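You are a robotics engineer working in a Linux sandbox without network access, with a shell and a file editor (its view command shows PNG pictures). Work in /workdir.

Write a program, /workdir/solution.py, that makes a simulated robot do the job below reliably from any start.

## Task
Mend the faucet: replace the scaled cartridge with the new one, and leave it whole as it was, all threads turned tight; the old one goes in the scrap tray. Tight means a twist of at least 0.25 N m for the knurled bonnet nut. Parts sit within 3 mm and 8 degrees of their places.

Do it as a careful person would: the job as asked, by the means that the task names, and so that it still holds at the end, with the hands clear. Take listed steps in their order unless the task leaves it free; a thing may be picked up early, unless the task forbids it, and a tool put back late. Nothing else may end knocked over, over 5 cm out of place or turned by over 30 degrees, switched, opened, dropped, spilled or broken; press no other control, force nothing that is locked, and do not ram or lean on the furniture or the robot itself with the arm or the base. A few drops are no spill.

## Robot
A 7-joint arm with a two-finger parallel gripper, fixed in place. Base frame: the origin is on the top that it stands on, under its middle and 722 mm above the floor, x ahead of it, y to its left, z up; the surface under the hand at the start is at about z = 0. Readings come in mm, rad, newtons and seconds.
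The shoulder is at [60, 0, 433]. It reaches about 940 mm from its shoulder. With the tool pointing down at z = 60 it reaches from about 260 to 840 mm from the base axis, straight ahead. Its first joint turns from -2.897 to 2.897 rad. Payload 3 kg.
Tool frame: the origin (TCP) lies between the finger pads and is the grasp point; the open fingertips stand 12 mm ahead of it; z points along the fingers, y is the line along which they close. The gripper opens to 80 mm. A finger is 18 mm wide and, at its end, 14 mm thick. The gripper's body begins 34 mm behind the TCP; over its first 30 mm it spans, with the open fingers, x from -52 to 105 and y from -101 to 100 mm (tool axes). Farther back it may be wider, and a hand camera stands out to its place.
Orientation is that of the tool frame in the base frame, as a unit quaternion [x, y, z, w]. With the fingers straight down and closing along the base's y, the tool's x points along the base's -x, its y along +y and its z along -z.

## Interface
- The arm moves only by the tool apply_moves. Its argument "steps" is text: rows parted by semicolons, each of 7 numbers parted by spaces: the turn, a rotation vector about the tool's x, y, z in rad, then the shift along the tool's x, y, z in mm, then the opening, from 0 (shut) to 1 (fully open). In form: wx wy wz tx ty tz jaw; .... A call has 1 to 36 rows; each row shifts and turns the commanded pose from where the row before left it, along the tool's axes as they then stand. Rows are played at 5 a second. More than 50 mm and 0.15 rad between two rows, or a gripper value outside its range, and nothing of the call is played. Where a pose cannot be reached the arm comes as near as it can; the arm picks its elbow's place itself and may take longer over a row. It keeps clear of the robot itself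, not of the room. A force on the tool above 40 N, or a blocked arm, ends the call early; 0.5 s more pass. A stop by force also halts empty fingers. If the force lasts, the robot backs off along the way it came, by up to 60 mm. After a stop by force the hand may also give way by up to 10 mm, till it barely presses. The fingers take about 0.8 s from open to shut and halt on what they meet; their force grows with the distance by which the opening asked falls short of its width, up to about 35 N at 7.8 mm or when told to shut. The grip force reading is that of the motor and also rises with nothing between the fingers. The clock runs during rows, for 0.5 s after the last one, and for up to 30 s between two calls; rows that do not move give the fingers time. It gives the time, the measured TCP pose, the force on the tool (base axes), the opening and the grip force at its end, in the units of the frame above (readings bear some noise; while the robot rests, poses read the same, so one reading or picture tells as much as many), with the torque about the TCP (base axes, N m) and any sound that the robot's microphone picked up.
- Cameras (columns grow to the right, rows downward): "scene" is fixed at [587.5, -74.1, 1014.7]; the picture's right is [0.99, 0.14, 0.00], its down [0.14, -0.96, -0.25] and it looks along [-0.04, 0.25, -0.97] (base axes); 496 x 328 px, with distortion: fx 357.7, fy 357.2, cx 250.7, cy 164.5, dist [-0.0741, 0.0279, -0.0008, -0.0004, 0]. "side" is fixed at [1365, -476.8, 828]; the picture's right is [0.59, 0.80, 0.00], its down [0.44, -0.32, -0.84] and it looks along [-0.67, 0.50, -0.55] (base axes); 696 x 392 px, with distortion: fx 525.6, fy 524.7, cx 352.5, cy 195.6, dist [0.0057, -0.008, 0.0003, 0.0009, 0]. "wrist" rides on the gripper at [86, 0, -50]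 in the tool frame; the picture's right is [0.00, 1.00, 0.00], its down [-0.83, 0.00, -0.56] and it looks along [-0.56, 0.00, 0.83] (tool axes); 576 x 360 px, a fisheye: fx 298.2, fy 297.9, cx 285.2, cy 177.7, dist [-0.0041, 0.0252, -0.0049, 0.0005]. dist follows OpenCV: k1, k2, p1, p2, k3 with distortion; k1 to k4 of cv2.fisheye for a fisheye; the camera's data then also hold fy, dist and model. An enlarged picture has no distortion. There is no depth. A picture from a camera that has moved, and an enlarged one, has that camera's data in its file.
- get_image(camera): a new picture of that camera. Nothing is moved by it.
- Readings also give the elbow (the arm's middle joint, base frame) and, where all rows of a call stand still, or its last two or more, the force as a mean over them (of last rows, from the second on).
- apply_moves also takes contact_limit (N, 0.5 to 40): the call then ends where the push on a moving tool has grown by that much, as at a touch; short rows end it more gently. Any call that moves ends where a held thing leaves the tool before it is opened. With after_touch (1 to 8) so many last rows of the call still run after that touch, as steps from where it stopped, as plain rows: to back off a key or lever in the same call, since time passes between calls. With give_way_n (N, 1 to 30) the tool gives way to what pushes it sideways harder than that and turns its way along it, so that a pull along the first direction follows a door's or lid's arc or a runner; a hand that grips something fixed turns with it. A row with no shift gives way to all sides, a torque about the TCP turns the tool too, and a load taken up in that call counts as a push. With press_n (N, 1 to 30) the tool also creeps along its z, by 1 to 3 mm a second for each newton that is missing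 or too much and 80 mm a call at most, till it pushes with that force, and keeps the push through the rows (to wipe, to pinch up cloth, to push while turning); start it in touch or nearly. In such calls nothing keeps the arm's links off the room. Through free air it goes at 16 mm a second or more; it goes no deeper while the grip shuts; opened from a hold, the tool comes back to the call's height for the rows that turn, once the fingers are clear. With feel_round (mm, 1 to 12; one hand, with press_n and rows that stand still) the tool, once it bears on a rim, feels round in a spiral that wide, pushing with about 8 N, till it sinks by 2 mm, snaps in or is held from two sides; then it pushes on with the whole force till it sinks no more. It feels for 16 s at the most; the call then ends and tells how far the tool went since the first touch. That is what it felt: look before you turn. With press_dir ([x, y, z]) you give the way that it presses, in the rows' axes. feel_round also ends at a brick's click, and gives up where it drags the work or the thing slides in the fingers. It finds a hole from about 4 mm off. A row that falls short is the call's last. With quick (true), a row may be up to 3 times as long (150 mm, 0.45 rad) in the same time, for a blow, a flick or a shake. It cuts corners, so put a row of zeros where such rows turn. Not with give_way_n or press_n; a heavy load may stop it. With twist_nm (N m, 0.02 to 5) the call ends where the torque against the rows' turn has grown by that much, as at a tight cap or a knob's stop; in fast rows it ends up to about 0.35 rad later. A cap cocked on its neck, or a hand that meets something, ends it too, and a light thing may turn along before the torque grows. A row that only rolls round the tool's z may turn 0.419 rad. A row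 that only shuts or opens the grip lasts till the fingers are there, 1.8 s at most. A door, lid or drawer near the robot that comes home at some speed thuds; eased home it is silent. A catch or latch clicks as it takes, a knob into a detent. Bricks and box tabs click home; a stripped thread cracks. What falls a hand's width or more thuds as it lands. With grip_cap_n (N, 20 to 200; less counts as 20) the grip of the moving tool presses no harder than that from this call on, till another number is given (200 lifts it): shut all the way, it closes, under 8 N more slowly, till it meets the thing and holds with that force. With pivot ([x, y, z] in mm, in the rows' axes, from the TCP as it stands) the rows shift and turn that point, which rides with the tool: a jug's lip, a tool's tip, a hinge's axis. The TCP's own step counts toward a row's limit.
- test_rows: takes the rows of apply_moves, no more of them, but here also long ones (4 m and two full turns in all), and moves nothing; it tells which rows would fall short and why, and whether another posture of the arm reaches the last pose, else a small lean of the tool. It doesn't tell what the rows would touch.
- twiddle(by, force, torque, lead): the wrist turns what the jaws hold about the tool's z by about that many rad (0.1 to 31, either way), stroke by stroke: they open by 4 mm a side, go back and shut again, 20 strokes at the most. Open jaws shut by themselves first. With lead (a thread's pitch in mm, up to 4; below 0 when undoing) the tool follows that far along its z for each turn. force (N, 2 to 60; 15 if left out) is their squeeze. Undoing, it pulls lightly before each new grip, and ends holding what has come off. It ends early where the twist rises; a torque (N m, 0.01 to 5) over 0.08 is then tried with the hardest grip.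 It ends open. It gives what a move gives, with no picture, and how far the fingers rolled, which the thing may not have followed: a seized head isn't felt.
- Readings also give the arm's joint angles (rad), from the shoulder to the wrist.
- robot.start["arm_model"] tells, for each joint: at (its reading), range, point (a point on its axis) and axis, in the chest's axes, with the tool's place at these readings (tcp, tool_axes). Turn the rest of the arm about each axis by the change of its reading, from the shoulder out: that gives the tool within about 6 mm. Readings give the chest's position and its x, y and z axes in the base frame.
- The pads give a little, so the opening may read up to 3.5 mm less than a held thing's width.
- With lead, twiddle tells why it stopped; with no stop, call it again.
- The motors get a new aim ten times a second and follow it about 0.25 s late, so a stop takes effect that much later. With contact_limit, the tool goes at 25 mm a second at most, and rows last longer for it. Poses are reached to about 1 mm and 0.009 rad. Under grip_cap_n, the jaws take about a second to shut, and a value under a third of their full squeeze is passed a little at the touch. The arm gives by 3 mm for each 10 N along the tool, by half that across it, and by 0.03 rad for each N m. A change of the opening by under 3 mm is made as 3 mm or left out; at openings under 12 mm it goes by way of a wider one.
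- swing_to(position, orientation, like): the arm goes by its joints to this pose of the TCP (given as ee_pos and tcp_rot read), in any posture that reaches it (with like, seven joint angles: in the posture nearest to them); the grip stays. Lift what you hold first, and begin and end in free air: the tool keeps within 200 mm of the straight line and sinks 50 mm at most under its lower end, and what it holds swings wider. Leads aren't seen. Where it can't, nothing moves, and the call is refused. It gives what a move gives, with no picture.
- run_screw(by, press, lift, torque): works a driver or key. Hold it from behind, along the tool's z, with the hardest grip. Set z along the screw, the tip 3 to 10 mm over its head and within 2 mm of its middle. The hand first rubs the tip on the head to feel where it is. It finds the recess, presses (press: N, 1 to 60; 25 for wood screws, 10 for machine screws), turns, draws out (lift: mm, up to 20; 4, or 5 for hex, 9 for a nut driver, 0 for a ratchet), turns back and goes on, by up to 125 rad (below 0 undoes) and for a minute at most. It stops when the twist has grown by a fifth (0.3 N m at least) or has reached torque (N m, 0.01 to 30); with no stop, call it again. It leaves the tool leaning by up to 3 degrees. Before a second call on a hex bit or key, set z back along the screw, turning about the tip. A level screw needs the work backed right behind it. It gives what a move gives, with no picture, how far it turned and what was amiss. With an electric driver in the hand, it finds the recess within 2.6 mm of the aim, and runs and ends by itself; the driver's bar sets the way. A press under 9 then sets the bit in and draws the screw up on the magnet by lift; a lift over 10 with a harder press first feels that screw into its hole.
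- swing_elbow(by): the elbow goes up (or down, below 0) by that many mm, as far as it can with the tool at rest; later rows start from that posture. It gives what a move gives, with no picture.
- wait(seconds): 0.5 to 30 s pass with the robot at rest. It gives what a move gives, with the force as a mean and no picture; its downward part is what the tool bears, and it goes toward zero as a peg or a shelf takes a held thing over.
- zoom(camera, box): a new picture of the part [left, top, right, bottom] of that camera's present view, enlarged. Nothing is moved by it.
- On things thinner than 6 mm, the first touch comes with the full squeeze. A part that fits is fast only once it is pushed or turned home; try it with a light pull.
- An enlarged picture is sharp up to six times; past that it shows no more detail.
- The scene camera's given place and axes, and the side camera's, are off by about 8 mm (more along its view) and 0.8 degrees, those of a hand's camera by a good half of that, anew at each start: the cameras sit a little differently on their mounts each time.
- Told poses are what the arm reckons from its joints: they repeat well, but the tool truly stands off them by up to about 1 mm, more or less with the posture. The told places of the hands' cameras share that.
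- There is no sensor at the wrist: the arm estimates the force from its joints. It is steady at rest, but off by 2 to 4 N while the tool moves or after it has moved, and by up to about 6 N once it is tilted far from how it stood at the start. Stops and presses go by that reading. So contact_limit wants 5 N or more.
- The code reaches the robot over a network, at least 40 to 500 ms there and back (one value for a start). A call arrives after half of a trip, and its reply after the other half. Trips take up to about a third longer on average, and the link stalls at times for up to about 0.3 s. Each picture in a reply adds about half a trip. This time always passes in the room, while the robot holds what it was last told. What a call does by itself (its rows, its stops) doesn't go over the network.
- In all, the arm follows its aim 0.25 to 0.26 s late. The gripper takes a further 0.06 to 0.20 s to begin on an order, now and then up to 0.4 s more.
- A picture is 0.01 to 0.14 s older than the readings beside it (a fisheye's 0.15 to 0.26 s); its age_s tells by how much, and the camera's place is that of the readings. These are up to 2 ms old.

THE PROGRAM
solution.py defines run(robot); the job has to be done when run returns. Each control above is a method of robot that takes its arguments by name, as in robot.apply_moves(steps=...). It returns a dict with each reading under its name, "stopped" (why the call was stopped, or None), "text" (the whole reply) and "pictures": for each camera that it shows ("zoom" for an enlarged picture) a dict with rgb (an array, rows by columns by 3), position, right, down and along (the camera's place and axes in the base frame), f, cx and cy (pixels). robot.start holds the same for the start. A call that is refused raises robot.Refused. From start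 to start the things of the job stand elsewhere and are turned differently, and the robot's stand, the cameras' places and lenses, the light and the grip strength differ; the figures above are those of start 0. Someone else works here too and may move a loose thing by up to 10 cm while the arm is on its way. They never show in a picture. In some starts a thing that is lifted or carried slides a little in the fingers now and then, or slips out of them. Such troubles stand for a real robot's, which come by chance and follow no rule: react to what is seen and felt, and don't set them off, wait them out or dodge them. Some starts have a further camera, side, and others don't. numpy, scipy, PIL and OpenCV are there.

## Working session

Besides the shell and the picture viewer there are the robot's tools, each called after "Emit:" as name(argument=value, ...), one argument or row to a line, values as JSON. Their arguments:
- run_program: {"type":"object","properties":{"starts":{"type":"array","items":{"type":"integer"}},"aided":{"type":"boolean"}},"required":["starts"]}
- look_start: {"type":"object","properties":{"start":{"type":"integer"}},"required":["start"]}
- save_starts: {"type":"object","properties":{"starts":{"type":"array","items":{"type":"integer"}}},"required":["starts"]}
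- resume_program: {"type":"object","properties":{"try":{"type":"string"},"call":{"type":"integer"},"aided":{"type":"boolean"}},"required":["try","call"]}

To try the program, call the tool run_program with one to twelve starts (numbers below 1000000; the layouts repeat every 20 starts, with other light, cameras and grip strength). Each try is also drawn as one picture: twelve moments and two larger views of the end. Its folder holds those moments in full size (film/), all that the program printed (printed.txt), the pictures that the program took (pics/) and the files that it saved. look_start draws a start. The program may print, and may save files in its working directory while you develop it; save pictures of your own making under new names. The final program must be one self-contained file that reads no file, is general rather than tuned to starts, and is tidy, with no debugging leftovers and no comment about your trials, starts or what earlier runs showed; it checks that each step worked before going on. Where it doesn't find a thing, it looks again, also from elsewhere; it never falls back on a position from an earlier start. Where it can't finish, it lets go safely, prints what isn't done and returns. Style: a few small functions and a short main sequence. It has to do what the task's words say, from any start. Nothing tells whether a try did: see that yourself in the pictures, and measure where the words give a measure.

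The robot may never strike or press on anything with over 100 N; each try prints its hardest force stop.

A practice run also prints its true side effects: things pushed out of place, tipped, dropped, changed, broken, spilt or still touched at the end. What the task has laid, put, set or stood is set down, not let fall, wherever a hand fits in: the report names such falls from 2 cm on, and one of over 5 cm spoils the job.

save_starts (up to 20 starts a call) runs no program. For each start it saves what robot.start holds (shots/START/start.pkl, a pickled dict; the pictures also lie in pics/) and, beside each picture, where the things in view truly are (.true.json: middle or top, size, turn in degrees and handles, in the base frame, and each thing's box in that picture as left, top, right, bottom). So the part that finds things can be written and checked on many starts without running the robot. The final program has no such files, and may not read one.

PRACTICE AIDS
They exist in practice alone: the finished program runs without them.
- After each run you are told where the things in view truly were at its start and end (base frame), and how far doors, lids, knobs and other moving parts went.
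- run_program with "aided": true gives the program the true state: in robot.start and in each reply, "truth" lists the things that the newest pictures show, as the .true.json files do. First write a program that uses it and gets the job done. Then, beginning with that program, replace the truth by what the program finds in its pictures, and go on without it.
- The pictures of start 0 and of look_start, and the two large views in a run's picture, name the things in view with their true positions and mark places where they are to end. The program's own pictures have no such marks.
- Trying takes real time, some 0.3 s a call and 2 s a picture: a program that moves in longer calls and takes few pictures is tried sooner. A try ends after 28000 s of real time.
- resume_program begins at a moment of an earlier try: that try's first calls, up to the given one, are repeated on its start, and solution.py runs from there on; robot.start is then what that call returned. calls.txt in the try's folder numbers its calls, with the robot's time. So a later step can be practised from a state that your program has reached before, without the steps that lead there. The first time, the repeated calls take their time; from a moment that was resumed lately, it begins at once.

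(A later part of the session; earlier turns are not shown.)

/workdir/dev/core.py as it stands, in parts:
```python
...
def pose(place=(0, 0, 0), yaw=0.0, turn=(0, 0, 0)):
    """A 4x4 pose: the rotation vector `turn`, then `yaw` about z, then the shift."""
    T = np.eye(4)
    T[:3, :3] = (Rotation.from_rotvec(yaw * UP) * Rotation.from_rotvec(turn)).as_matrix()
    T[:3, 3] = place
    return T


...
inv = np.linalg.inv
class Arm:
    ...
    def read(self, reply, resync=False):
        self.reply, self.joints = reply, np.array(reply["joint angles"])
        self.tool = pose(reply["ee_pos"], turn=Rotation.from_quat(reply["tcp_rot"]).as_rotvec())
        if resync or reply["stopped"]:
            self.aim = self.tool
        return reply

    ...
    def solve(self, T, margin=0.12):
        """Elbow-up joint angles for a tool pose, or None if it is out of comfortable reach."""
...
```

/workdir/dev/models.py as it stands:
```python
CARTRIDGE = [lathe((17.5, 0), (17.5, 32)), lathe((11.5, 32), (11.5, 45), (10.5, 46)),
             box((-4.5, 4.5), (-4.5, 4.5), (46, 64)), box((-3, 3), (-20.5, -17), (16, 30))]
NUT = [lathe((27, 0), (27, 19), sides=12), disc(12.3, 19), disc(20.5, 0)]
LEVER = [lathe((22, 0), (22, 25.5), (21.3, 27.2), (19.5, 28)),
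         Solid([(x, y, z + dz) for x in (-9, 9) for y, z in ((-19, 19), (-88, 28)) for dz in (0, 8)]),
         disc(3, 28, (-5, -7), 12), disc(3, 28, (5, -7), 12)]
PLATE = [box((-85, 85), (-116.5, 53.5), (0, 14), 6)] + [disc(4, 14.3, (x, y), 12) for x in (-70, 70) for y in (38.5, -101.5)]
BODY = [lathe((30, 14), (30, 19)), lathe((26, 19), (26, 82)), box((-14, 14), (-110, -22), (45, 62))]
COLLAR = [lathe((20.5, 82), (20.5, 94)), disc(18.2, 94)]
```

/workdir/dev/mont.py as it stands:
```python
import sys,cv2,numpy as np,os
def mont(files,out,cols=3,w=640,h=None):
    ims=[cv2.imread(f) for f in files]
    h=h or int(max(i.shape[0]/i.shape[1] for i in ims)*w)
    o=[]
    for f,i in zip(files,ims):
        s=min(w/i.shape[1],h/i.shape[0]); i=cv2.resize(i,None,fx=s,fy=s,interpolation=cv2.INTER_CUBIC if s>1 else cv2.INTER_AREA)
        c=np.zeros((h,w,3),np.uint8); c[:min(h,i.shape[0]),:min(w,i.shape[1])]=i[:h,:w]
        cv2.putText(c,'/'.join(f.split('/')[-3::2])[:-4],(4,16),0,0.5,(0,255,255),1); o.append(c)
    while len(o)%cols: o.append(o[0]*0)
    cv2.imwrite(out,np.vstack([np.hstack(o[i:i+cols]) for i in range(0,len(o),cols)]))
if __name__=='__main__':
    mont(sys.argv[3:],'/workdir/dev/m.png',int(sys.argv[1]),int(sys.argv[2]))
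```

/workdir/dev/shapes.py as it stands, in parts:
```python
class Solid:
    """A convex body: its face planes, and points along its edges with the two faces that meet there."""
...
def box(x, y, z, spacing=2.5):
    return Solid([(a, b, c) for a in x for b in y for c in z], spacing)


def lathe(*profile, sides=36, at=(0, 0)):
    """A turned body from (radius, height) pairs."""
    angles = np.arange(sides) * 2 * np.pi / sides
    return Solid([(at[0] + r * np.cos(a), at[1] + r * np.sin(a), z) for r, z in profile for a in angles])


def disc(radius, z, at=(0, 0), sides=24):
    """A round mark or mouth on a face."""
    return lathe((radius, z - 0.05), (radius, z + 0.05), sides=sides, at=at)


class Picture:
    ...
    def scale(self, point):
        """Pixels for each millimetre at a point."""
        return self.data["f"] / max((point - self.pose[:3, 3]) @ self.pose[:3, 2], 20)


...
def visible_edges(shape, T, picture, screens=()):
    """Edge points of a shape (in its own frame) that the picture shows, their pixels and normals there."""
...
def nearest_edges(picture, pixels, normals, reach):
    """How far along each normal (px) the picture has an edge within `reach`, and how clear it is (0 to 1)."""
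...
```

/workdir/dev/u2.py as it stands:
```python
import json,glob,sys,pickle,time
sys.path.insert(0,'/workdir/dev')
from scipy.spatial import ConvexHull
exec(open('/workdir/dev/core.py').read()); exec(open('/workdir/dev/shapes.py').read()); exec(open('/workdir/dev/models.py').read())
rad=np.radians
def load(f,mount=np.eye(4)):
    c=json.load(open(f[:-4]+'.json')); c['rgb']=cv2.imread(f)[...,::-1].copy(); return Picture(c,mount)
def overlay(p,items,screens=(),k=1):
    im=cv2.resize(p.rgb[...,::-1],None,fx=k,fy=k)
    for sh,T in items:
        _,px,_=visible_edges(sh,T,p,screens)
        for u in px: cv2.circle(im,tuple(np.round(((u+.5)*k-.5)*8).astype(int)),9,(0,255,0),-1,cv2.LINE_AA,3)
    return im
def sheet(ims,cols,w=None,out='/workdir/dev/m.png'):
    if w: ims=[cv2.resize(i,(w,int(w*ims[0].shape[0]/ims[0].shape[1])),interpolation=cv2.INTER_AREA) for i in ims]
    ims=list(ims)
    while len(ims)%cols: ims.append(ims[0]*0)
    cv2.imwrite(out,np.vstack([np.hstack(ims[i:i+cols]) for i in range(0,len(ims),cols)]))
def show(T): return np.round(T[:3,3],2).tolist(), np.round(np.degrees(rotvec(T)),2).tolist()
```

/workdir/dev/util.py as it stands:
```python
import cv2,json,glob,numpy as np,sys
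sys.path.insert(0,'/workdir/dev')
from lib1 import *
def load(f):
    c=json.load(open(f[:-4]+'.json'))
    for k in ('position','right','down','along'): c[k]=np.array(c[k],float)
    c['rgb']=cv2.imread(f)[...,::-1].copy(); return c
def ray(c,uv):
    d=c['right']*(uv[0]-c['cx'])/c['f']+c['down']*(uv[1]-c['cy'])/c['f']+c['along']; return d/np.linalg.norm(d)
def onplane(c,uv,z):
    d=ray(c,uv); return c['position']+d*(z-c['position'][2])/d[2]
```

View /workdir/start0/pics/000_scene.png

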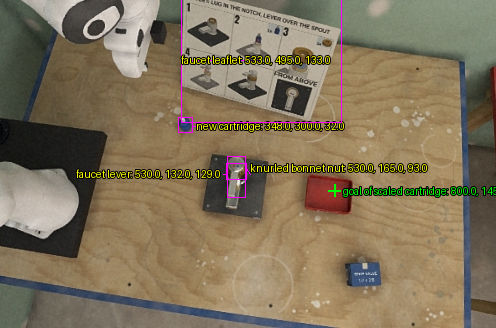

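View /workdir/start0/pics/000_side.png

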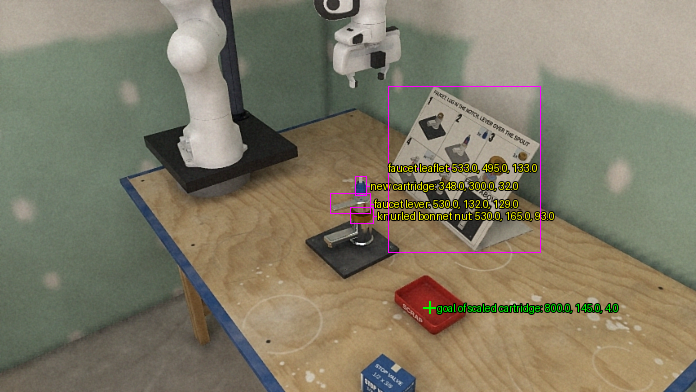

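```bash
cd /workdir; sed -n 120,260p solution.py; ls runs; for r in runs/003* runs/004* runs/005* runs/007* runs/009* runs/013*; do echo $r; ls $r/pics | grep png | tr '\n' ' '; echo; done; ls shots/0 shots/0/pics; cat shots/0/pics/000_scene.true.json | head -c 3000
```

```text
    def settle(self):
        """Takes out what the servo left of the way to the aim."""
        for _ in range(3):
            error = inv(self.tool) @ self.aim
            if np.linalg.norm(error[:3, 3]) < 0.35 and np.linalg.norm(rotvec(error)) < 0.005:
                break
            self.play(self.rows(self.tool, self.aim, 35))

    def grip(self, opening):
        self.opening = opening
        self.play([[0] * 6] * 2)
        return self.reply["width"]

def run(robot):
    a = Arm(robot); rad = np.radians
    def truth():
        r = robot.get_image(camera='wrist'); return {t['name']: t for t in r['truth']}
    known = {t['name']: t for t in robot.start['truth']}
    nut = known['knurled bonnet nut']; F = pose([*nut['centre'][:2], 0], rad(nut['yaw'])); fy = rad(nut['yaw'])
    def ev(tag):
        r = a.reply
        x = [l for l in r['text'].split('\n') if l.startswith(('heard', 'stopped', 'fingers'))]
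        if x: print('   ', tag, r['clock'], r['ee_pos'][2], r['width'], [l[:70] for l in x])
    def go(T, **k):
        ok = a.move(T, **k); ev('go'); return ok
    def travel(T, z=200):
        go(raised(a.aim, max(0, z - a.aim[2, 3]))); go(raised(T, max(0, z - T[2, 3]))); go(T)
    def inhand(name, tag):
        t = truth().get(name)
        if t is None: print(tag, name, 'NOT SEEN', a.reply['width']); return
        print(tag, name, np.round(carry(inv(a.tool), t['centre'])), 'yaw', round(np.degrees(wrap(rad(t['yaw']) - heading_of(a.tool)))), 'tilt', t['tilt'], 'w', a.reply['width'], 't', a.reply['clock'])
    def best(place, hs):
        c = []
        for h in hs:
            for lean in (0, -.2, .2, -.4, .4):
                T = hand_pose(place, h, lean); q = a.solve(T)
                if q is not None: c.append((abs(q[6] + .785) * .1 + abs(lean) * 3, len(c), T)); break
        return min(c)[2]
    def setdown(T):
        travel(raised(T, 15)); go(raised(T, -6), step=2, contact_limit=6); a.grip(min(80, a.reply['width'] + 20)); go(raised(a.aim, 60))
    ring = np.arange(0, 6.28, .3)
    spots = [carry(F, [x, y, 0]) for x in (-170, -130, 130, 150) for y in (-200, -170, -130)]
    C = np.array(known['new cartridge']['centre']) if 'new cartridge' in known else np.zeros(3)
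    spots = sorted([s for s in spots if np.linalg.norm((s - C)[:2]) > 130], key=lambda s: abs(np.linalg.norm((s - a.shoulder)[:2]) - 500))
    L = spots[0]; N = [s for s in spots if np.linalg.norm(s - L) > 200][0]
    G = best(carry(F, [0, 0, 126]), [fy + np.pi / 2, fy - np.pi / 2])
    travel(raised(G, 50), 330); a.settle(); go(G); a.grip(0); inhand('faucet lever', 'grip')
    go(raised(G, 20), step=2); go(raised(G, 50)); inhand('faucet lever', 'lift')
    GL = pose([*(L - F[:3, 3])[:2], -111]) @ G; travel(raised(GL, 30)); inhand('faucet lever', 'carried'); setdown(GL)
    GN = best(carry(F, [0, 0, 100]), ring); a.opening = 80; travel(raised(GN, 50)); a.settle(); go(GN)
    for i in range(3):
        a.read(robot.twiddle(by=-31, lead=-1.5, force=20), True); ev('tw')
        if 'come off' in a.reply['text']: break
    a.grip(0); inhand('knurled bonnet nut', 'grip'); go(raised(a.aim, 60), step=6); inhand('knurled bonnet nut', 'lift')
    G2 = best(N + [0, 0, 16], ring); travel(raised(G2, 30)); inhand('knurled bonnet nut', 'carried'); setdown(G2)
    GC = best(carry(F, [0, 0, 113]), ring); a.opening = 50; travel(raised(GC, 40)); a.settle(); go(GC); a.grip(0); inhand('scaled cartridge', 'grip')
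    go(raised(GC, 50), step=6); inhand('scaled cartridge', 'lift')
    G3 = best(carry(F, [270, -20, 51]), ring); travel(raised(G3, 60)); inhand('scaled cartridge', 'carried'); print(truth().get('scrap tray')); setdown(G3)
    for name, T0, dz in (('new cartridge', None, 0), ('knurled bonnet nut', G2, 0), ('faucet lever', GL, 0)):
        if T0 is None:
            go(raised(a.aim, 200)); T0 = best(C * [1, 1, 0] + [0, 0, 48], ring[::2])
        a.opening = 80; travel(raised(T0, 150), 280); t = truth().get(name); print('far', t); travel(raised(T0, 60), 0); t2 = truth().get(name)
        if t2 != t: print('near', t2)
        if t2 is None or t2['tilt'] > 3: continue
        c = carry(pose(t2['centre'], rad(t2['yaw'])), [0, 33 if 'lever' in name else 0, 0]); T0 = pose([*(c - T0[:3, 3])[:2], 0]) @ T0
        go(raised(T0, 60)); a.settle()
        if not go(T0, step=4, contact_limit=8): continue
        a.grip(0); inhand(name, 'grip'); go(raised(T0, 60)); inhand(name, 'lift')
        travel(pose([*(F[:3, 3] - T0[:3, 3])[:2], 170]) @ T0); inhand(name, 'carried')
        setdown(T0)
002_start0
003_start0
004_start0
005_start0
006_start0
007_start0
008_start0
009_start0
010_start0
011_start0
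012_start0
013_start0
014_start20
014_start21
014_start22
014_start23
014_start24
014_start25
014_start26
014_start27
014_start28
014_start29
014_start30
014_start31
runs/003_start0
000_scene.png 000_side.png 000_wrist.png 002_zoom.png 003_zoom.png 006_zoom.png 007_zoom.png 009_zoom.png 010_zoom.png 012_zoom.png 013_zoom.png 016_zoom.png 017_zoom.png 019_zoom.png 020_zoom.png 023_zoom.png 024_zoom.png 026_zoom.png 027_zoom.png 029_zoom.png 030_zoom.png 033_zoom.png 034_zoom.png 037_zoom.png 039_zoom.png 042_zoom.png 044_zoom.png 046_zoom.png 048_zoom.png 
runs/004_start0
000_scene.png 000_side.png 000_wrist.png 002_zoom.png 004_zoom.png 007_zoom.png 009_zoom.png 012_zoom.png 014_zoom.png 016_zoom.png 019_zoom.png 033_zoom.png 035_zoom.png 037_zoom.png 040_zoom.png 042_zoom.png 044_zoom.png 047_zoom.png 
runs/005_start0
000_scene.png 000_side.png 000_wrist.png 005_wrist.png 018_wrist.png 019_zoom.png 020_zoom.png 025_wrist.png 030_zoom.png 031_zoom.png 036_zoom.png 040_zoom.png 
runs/007_start0
074_wrist.png 081_zoom.png 089_zoom.png 093_zoom.png 106_zoom.png 115_zoom.png 119_zoom.png 
runs/009_start0
122_zoom.png 136_wrist.png 137_zoom.png 145_zoom.png 172_zoom.png 
runs/013_start0
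000_scene.png 000_side.png 000_wrist.png 003_zoom.png 007_zoom.png 011_zoom.png 012_zoom.png 013_zoom.png 017_wrist.png 021_wrist.png 024_wrist.png 
shots/0:
pics
start.pkl

shots/0/pics:
000_scene.json
000_scene.png
000_scene.true.json
000_side.json
000_side.png
000_side.true.json
000_wrist.json
000_wrist.png
000_wrist.true.json
{"time_s": 0.0, "things": [{"name": "new cartridge", "centre": [348.0, 300.0, 32.0], "size": [35.0, 38.0, 64.0], "yaw": -127.0, "tilt": 0, "foot_top_z": [0.0, 64.0], "box": [178, 117, 192, 132]}, {"name": "knurled bonnet nut", "centre": [530.0, 165.0, 93.0], "size": [54.0, 54.0, 19.0], "yaw": 0.0, "tilt": 0, "foot_top_z": [83.0, 102.0], "box": [226, 163, 246, 179]}, {"name": "faucet lever", "centre": [530.0, 132.0, 129.0], "size": [44.0, 110.0, 36.0], "yaw": 0.0, "tilt": 0, "foot_top_z": [111.0, 147.0], "box": [227, 156, 245, 197]}, {"name": "scrap tray", "top": [800.0, 145.0, 4.0], "size": [116.0, 86.0], "yaw": 0.0}, {"name": "faucet leaflet", "centre": [533.0, 495.0, 133.0], "size": [420.0, 193.0, 265.0], "yaw": -9.0, "tilt": 0, "foot_top_z": [0.0, 265.0], "box": [181, -5, 341, 122]}]}
```

```bash
cd /workdir; rm -f dev/m.png; python3 dev/mont.py 5 380 runs/004_start0/pics/0{02,04,07,09,12,14,16,19,33,35,37,40,42,44,47}_zoom.png
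```

```text
(no output)
```

View /workdir/dev/m.png

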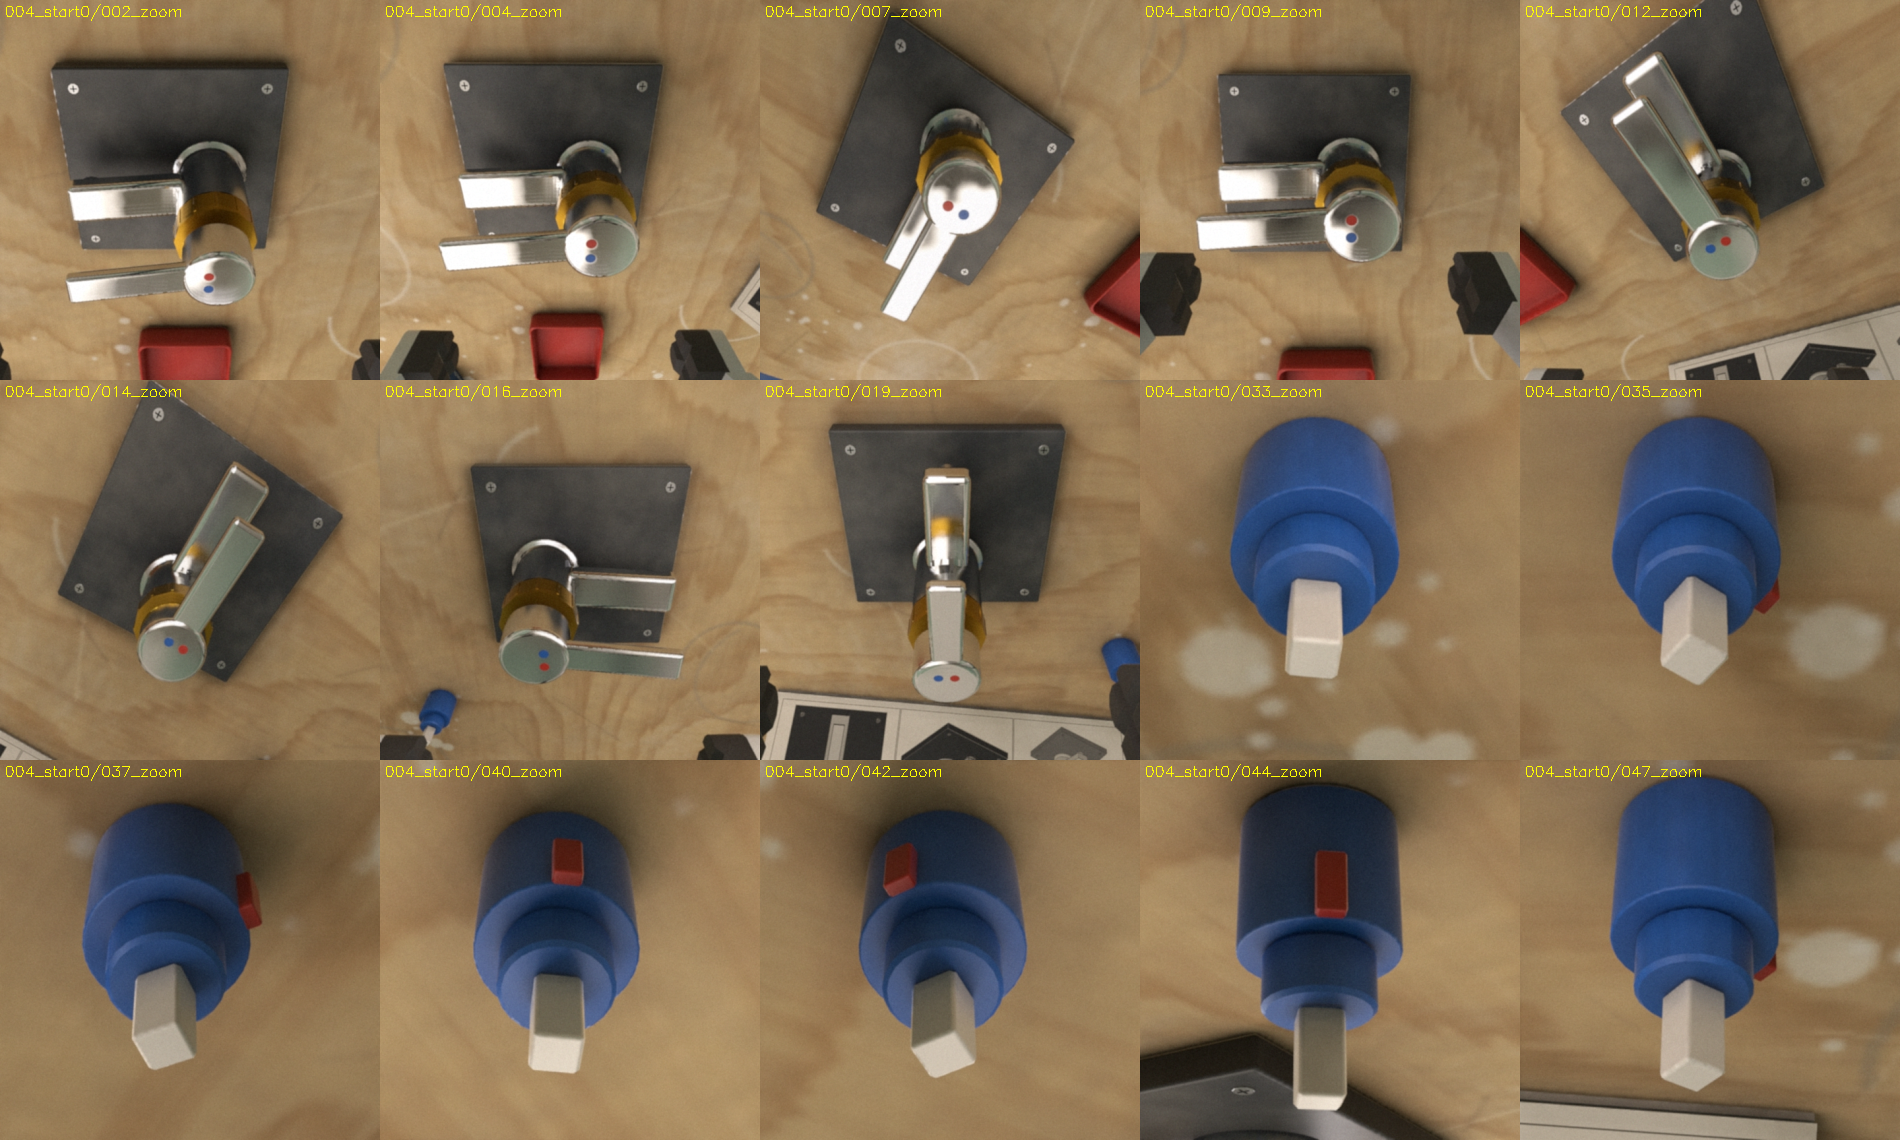

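```bash
cd /workdir; rm -f dev/m.png; python3 dev/mont.py 5 380 runs/005_start0/pics/0{19,20,30,31,36,40}_zoom.png runs/007_start0/pics/*_zoom.png runs/009_start0/pics/{122,137,145}_zoom.png; cat dev/ba0.py | head -60; python3 -c "
import numpy as np; print(np.load('dev/he0.npy'))"; cat runs/004_start0/pics/002_zoom.json
```

```text
from util import *
from scipy.optimize import least_squares
fs=sorted(glob.glob('runs/004_start0/pics/*zoom.png'))[:8]
cams=[load(f) for f in fs]
S=[np.array([530+x,165+y,10.]) for x,y in [(-68,-101),(-68,38),(68,-101),(68,38)]]+[np.array([525,158,147.]),np.array([535,158,147.])]
def fix(c,x):
    A=np.column_stack([c['right'],c['down'],c['along']]); d=dict(c); d['position']=c['position']+A@x[:3]
    d['right'],d['down'],d['along']=(A@Rot.from_rotvec(x[3:6]).as_matrix()).T; return d
x=np.r_[np.zeros(6),np.ravel(S)]
for it in range(2):
  obs=[]
  for i,c in enumerate(cams):
    g=c['rgb'].astype(np.float32)
    for j in range(6):
        u,v=project(fix(c,x),x[6+3*j:9+3*j])[0]; R=30 if it==0 else 18
        if j>=4 and it==0: R=45
        if not(R<u<576-R and R<v<576-R): continue
        x0,y0=int(u)-R,int(v)-R; w=g[y0:y0+2*R,x0:x0+2*R]
        if j<4:
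            m=w.mean(2); med=np.median(m); mask=(m>med+0.35*(np.percentile(m,98)-med)).astype(np.uint8); mask=cv2.morphologyEx(mask,cv2.MORPH_CLOSE,np.ones((5,5)))
        else:
            m=(w[...,0]-2*w[...,1]+w[...,2]) if j==4 else (w[...,2]-w[...,0]); mask=(m>0.5*m.max()).astype(np.uint8)
        cs,_=cv2.findContours(mask,cv2.RETR_EXTERNAL,cv2.CHAIN_APPROX_NONE)
        for ct in cs:
            M=cv2.moments(ct)
            if M['m00']>40 and M['m00']/max(1,cv2.arcLength(ct,True))**2*4*np.pi>0.75 and ct.min()>0 and ct.max()<2*R-1: obs.append((i,j,x0+M['m10']/M['m00'],y0+M['m01']/M['m00'],M['m00']))
  def res(x): return np.concatenate([project(fix(cams[i],x),x[6+3*j:9+3*j])[0]-(u,v) for i,j,u,v,_ in obs])
  r=least_squares(res,x,loss='soft_l1'); x=r.x
print(len(obs),r.x[:3],np.degrees(r.x[3:6])); print(np.round(r.x[6:].reshape(-1,3)-[530,165,0],2))
e=res(r.x).reshape(-1,2)
for i in range(len(cams)): print(i,[ (o[1],*np.round(ee,1).tolist()) for o,ee in zip(obs,e) if o[0]==i])
np.save('dev/he0.npy',r.x[:6])
[ 1.39869982 -1.23979839  0.51074753 -0.0123597   0.00378373  0.0031524 ]
{"position": [344.5, 143.8, 323.7], "right": [-0.0, 1.0, 0.0011], "down": [0.828, -0.0007, 0.5607], "along": [0.5607, 0.0009, -0.828], "f": 674.3, "cx": 285.5, "cy": 302.3, "age_s": 0.201}
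```

View /workdir/dev/m.png

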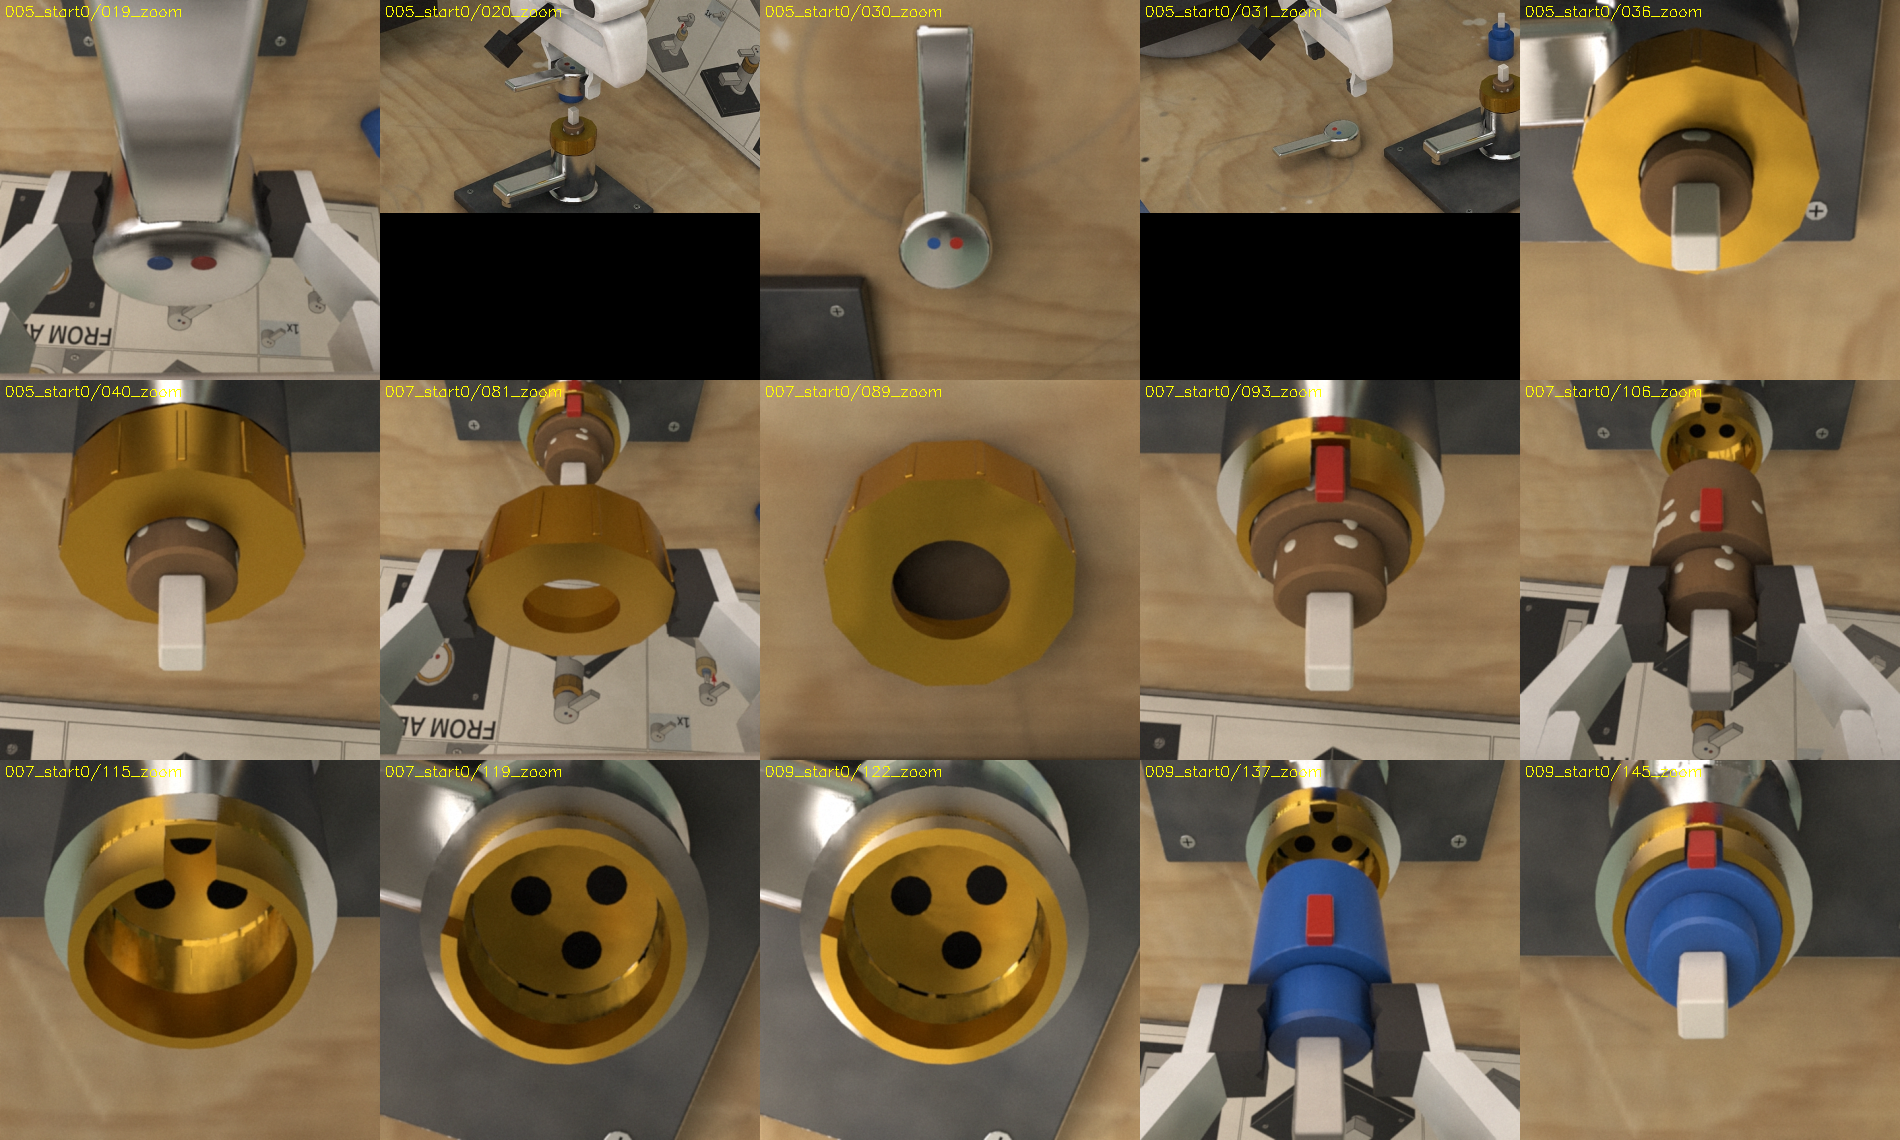

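```bash
cd /workdir; cat > dev/dims.py <<'EOF'
exec(open('/workdir/dev/u2.py').read())
from scipy.spatial import cKDTree
he=np.load('/workdir/dev/he0.npy')
def fitdims(P,build,obs,sig,reaches=(3,3,2,2,1.5,1,1,.8,.8),fitmount=False,own=0.25):
    """P dict of params; build(P,i)->list of (shape,T), screens ; obs list of files"""
    P=dict(P); 
    for k in range(6): P.setdefault('m%d'%k,he[k])
    sig=dict(sig)
    if fitmount:
        for k in range(6): sig['m%d'%k]=[2,2,2,.01,.01,.01][k]
    keys=list(sig); P0=dict(P)
    pics=[load(f) for f in obs]; off=np.zeros((len(pics),3))
    def edges(P,i,items,o):
        p=pics[i]; m=np.array([P['m%d'%k] for k in range(6)]); p.pose=pose(o)@p.told@pose(m[:3],turn=m[3:])
        out=[]
        for j,(sh,T) in enumerate(items[0]):
            scr=[it for k,it in enumerate(items[0]) if k!=j]+items[1]
            for s in sh:
                pts,px,n=visible_edges([s],T,p,scr+[([q for q in sh if q is not s],T)]); out.append((px,n,p.scale(T[:3,3])))
        return out
    for reach in reaches:
        Js,ms,ws=[],[],[]
        var=[build(P)]; steps=[]
        for k in keys:
            st=min(0.1,sig[k]/5); Q=dict(P); Q[k]+=st; steps.append(st); var.append(build(Q) if not (k[0]=='m' and k[1:].isdigit()) else var[0])
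        for i,p in enumerate(pics):
            base=edges(P,i,var[0](i),off[i]); alts=[]
            for k,st,v in zip(keys,steps,var[1:]):
                Q=dict(P); Q[k]+=st; alts.append((edges(Q,i,v(i),off[i]),st))
            for d in np.eye(3): alts.append((edges(P,i,var[0](i),off[i]+.1*d),.1))
            for j,(px,n,sc) in enumerate(base):
                if len(px)<2: continue
                miss,cl=nearest_edges(p,px,n,reach*sc); J=np.zeros((len(px),len(keys)+3*len(pics)))
                for c,(a,st) in enumerate(alts):
                    px2,n2,_=a[j]
                    if len(px2)<2: continue
                    dd,ix=cKDTree(px2).query(px); dot=(n*n2[ix]).sum(1)
                    v=((px2[ix]-px)*n2[ix]).sum(1)*np.sign(dot); v[(abs(dot)<.97)|(abs(v)>sc*0.8+st*sc*400*(st<.05))]=0
                    J[:,c if c<len(keys) else len(keys)+3*i+c-len(keys)]=v/st/sc
                Js.append(J); ms.append(miss/sc); ws.append(cl)
        J,m,cl=map(np.concatenate,(Js,ms,ws)); pr=1/np.r_[[sig[k] for k in keys],[own]*off.size]**2; x=np.r_[[P[k]-P0[k] for k in keys],off.ravel()]; ch=x*0
        for _ in range(5):
            w=cl/(1+((m-J@ch)/(.35*reach))**2)**2/(.5+reach/2)**2
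            H=(J.T*w)@J+np.diag(pr); ch=np.linalg.solve(H,(J.T*w)@m-pr*x)
        for k,c in zip(keys,ch): P[k]+=c
        off+=ch[len(keys):].reshape(-1,3)
    sd=np.sqrt(np.diag(np.linalg.inv(H)))
    print('q',np.mean(cl*np.exp(-((m-J@ch)/.6)**2)).round(2),' '.join(f'{k}={P[k]:.{4 if sig[k]<.3 else 2}f}({s:.2f})' for k,s in zip(keys,sd))); print('off',np.round(off,2).tolist())
    ims=[]
    for i,p in enumerate(pics):
        im=p.rgb[...,::-1].copy()
        for px,n,_ in edges(P,i,build(P)(i),off[i]):
            for u in px: cv2.circle(im,tuple(np.round(u*8).astype(int)),8,(0,255,0),-1,cv2.LINE_AA,3)
        ims.append(im)
    return P,ims
EOF
cat > dev/t.py <<'EOF'
exec(open('/workdir/dev/dims.py').read())
fs=sorted(glob.glob('runs/004_start0/pics/*zoom.png'))[:8]
P=dict(x=530,y=165,z=0,yaw=0,hw=85,y0=-116.5,y1=53.5,pz=14,sx=70,sy0=-101.5,sy1=38.5,sr=4,sz=14.3,nr=27,nyaw=0,lr=22,dx=5,dy=-7,dr=3,dz=138.8,br=26,fr=30,fz=19,hy=-88,hx=9,hz=147,hz0=138,spx=14,spy=-104,spz=62)
def build(P):
    g=type('G',(),P)
    plate=[box((-g.hw,g.hw),(g.y0,g.y1),(0,g.pz),5)]+[disc(g.sr,g.sz,(x,y),12) for x in (-g.sx,g.sx) for y in (g.sy0,g.sy1)]
    body=[lathe((g.fr,g.pz),(g.fr,g.fz)),lathe((g.br,g.fz),(g.br,82)),box((-g.spx,g.spx),(g.spy,-22),(45,g.spz))]
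    nut=[lathe((g.nr,83),(g.nr,102),sides=12)]
    lever=[lathe((g.lr,111),(g.lr,g.dz-2.3),(g.lr-.7,g.dz-.8),(g.lr-2.5,g.dz-.1)),Solid([(x,y,z+dz) for x in (-g.hx,g.hx) for y,z in ((-19,g.hz0),(g.hy,g.hz)) for dz in (0,-8)]),disc(g.dr,g.dz,(-g.dx,g.dy),12),disc(g.dr,g.dz,(g.dx,g.dy),12)]
    F=pose((g.x,g.y,g.z),g.yaw)
    return lambda i:([(plate,F),(body,F),(nut,F@pose(yaw=g.nyaw)),(lever,F)],[])
sig={k:3 for k in P}; sig.update(yaw=.02,nyaw=.2,z=.5,dz=.3)
P,ims=fitdims(P,build,fs,sig,fitmount=True)
sheet(ims[:6],3)
EOF
time python3 dev/t.py
```

```text
q 0.57 x=530.48(0.09) y=163.72(0.10) z=0.11(0.23) yaw=-0.0017(0.00) hw=83.90(0.12) y0=-113.99(0.16) y1=53.81(0.12) pz=12.51(0.25) sx=69.78(0.11) sy0=-99.86(0.15) sy1=39.51(0.15) sr=3.96(0.06) sz=14.63(0.30) nr=26.98(0.06) nyaw=0.0001(0.01) lr=21.77(0.06) dx=5.00(0.08) dy=-5.91(0.08) dr=2.73(0.06) dz=138.76(0.17) br=25.28(0.10) fr=29.66(0.07) fz=18.14(0.33) hy=-85.27(0.15) hx=8.52(0.05) hz=146.03(0.21) hz0=137.07(0.22) spx=14.23(0.07) spy=-102.56(0.17) spz=60.31(0.27) m0=1.35(0.12) m1=-0.98(0.13) m2=0.09(0.28) m3=-0.0116(0.00) m4=0.0043(0.00) m5=0.0021(0.00)
off [[-0.03, -0.2, -0.05], [-0.33, -0.1, -0.09], [0.67, 0.09, 0.11], [-0.05, -0.31, -0.03], [-0.15, 0.06, 0.06], [0.18, 0.37, -0.02], [0.04, 0.15, 0.0], [-0.3, -0.02, 0.03]]
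real	0m36.917s
user	0m37.744s
sys	0m0.167s
```

View /workdir/dev/m.png

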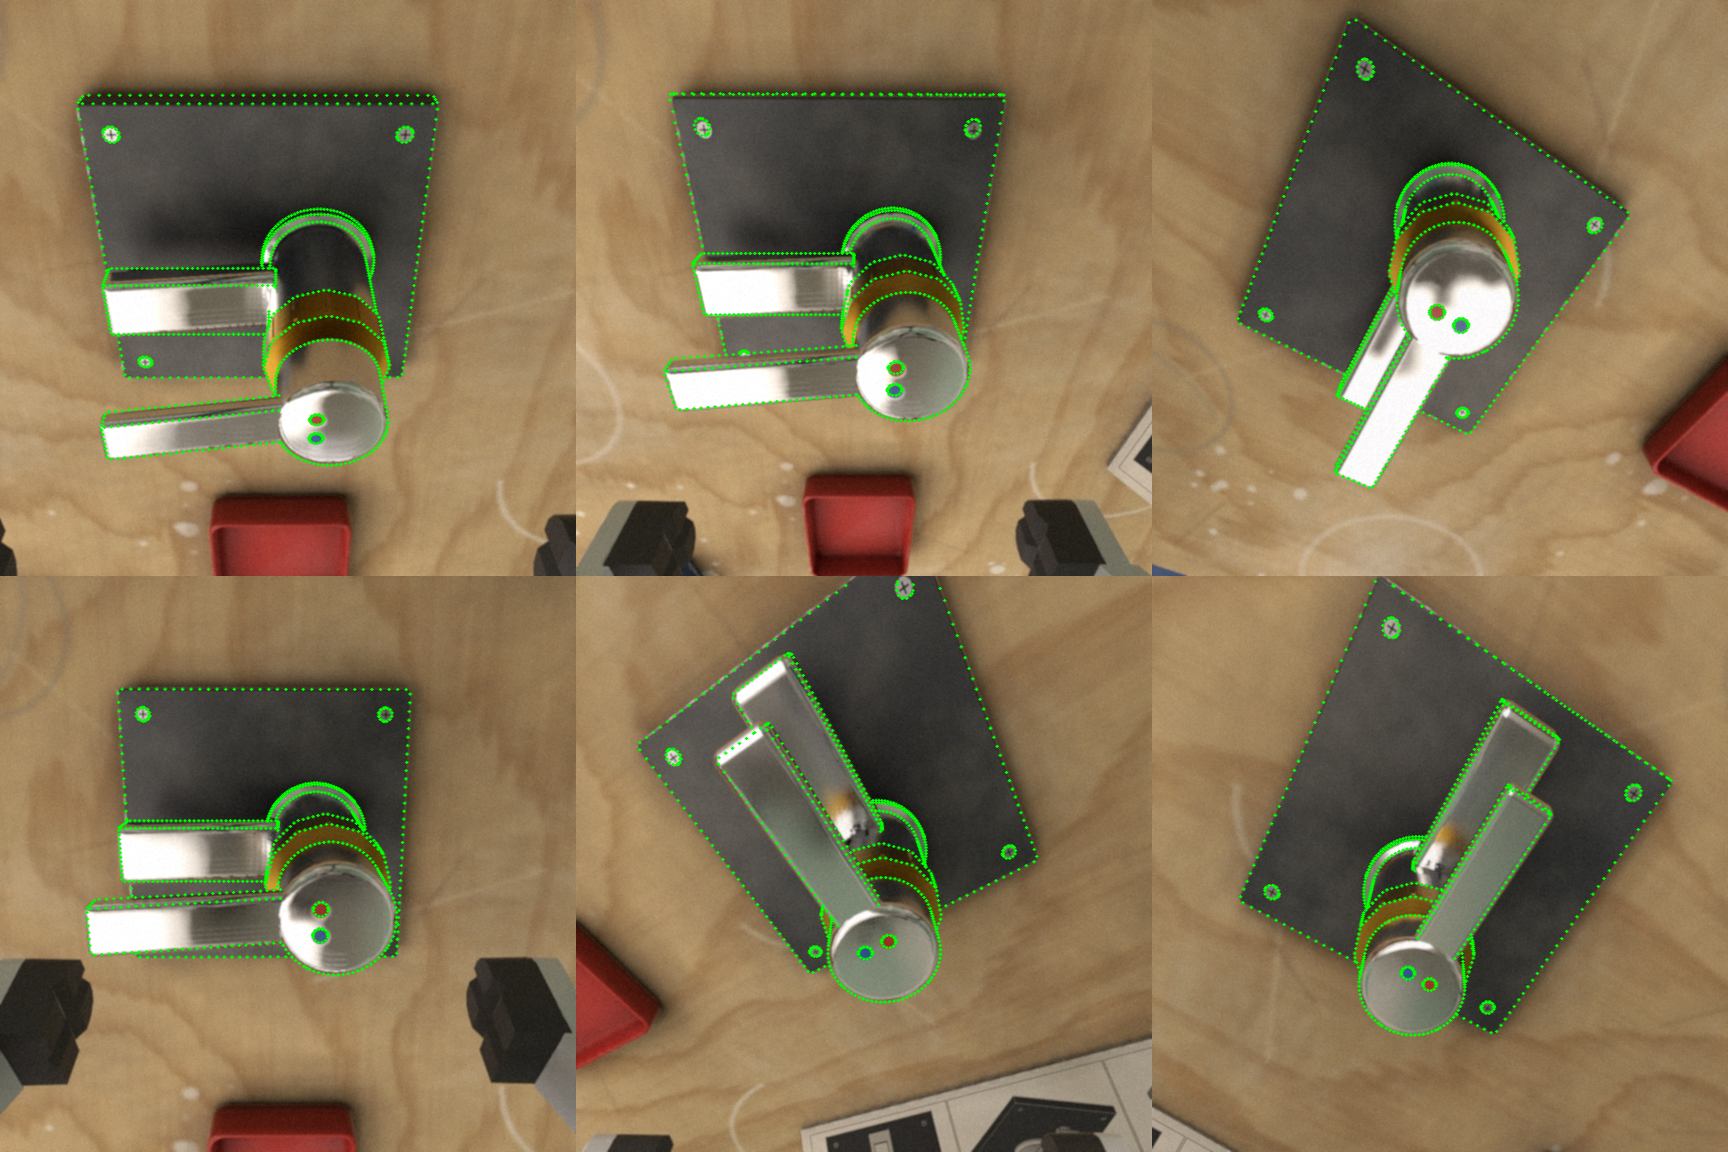

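```bash
cd /workdir; python3 -c "
import numpy as np; np.save('dev/he0.npy',np.array([1.35,-0.98,0.09,-0.0116,0.0043,0.0021]))"
cat > dev/t.py <<'EOF'
exec(open('/workdir/dev/dims.py').read())
fs=sorted(glob.glob('runs/004_start0/pics/*zoom.png'))[8:]
P=dict(x=348,y=299,z=0,yaw=rad(-127),r=17.3,h=32,nr=11.4,nh=46,c=1.2,s=4.4,sh=64,lx=3,ly=20.5,l0=18,l1=31,b=0.5)
def build(P):
    g=type('G',(),P)
    C=[lathe((g.r,g.b),(g.r,g.h)), lathe((g.nr,g.h),(g.nr,g.nh-g.c),(g.nr-g.c,g.nh)),box((-g.s,g.s),(-g.s,g.s),(g.nh,g.sh),1.5), box((-g.lx,g.lx),(-g.ly,-17),(g.l0,g.l1),1.5)]
    F=pose((g.x,g.y,g.z),g.yaw)
    return lambda i:([(C,F)],[])
sig={k:2 for k in P}; sig.update(yaw=.1,z=.3,c=.2)
P,ims=fitdims(P,build,fs,sig,own=.5)
sheet(ims[:6],3)
EOF
time python3 dev/t.py
```

```text
q 0.77 x=349.97(0.20) y=298.35(0.19) z=0.00(0.27) yaw=-2.2315(0.01) r=17.18(0.04) h=32.06(0.36) nr=11.83(0.08) nh=45.27(0.37) c=1.2280(0.17) s=4.44(0.05) sh=63.27(0.36) lx=2.97(0.10) ly=19.93(0.15) l0=18.73(0.57) l1=31.83(0.45) b=0.74(0.41)
off [[-0.39, -0.65, 0.02], [0.3, 0.1, 0.02], [0.31, 0.83, 0.28], [0.09, 0.07, 0.05], [-0.33, 0.27, -0.24], [-0.47, -0.6, -0.44], [0.37, 0.03, 0.24]]
real	0m3.319s
user	0m4.348s
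sys	0m0.066s
```

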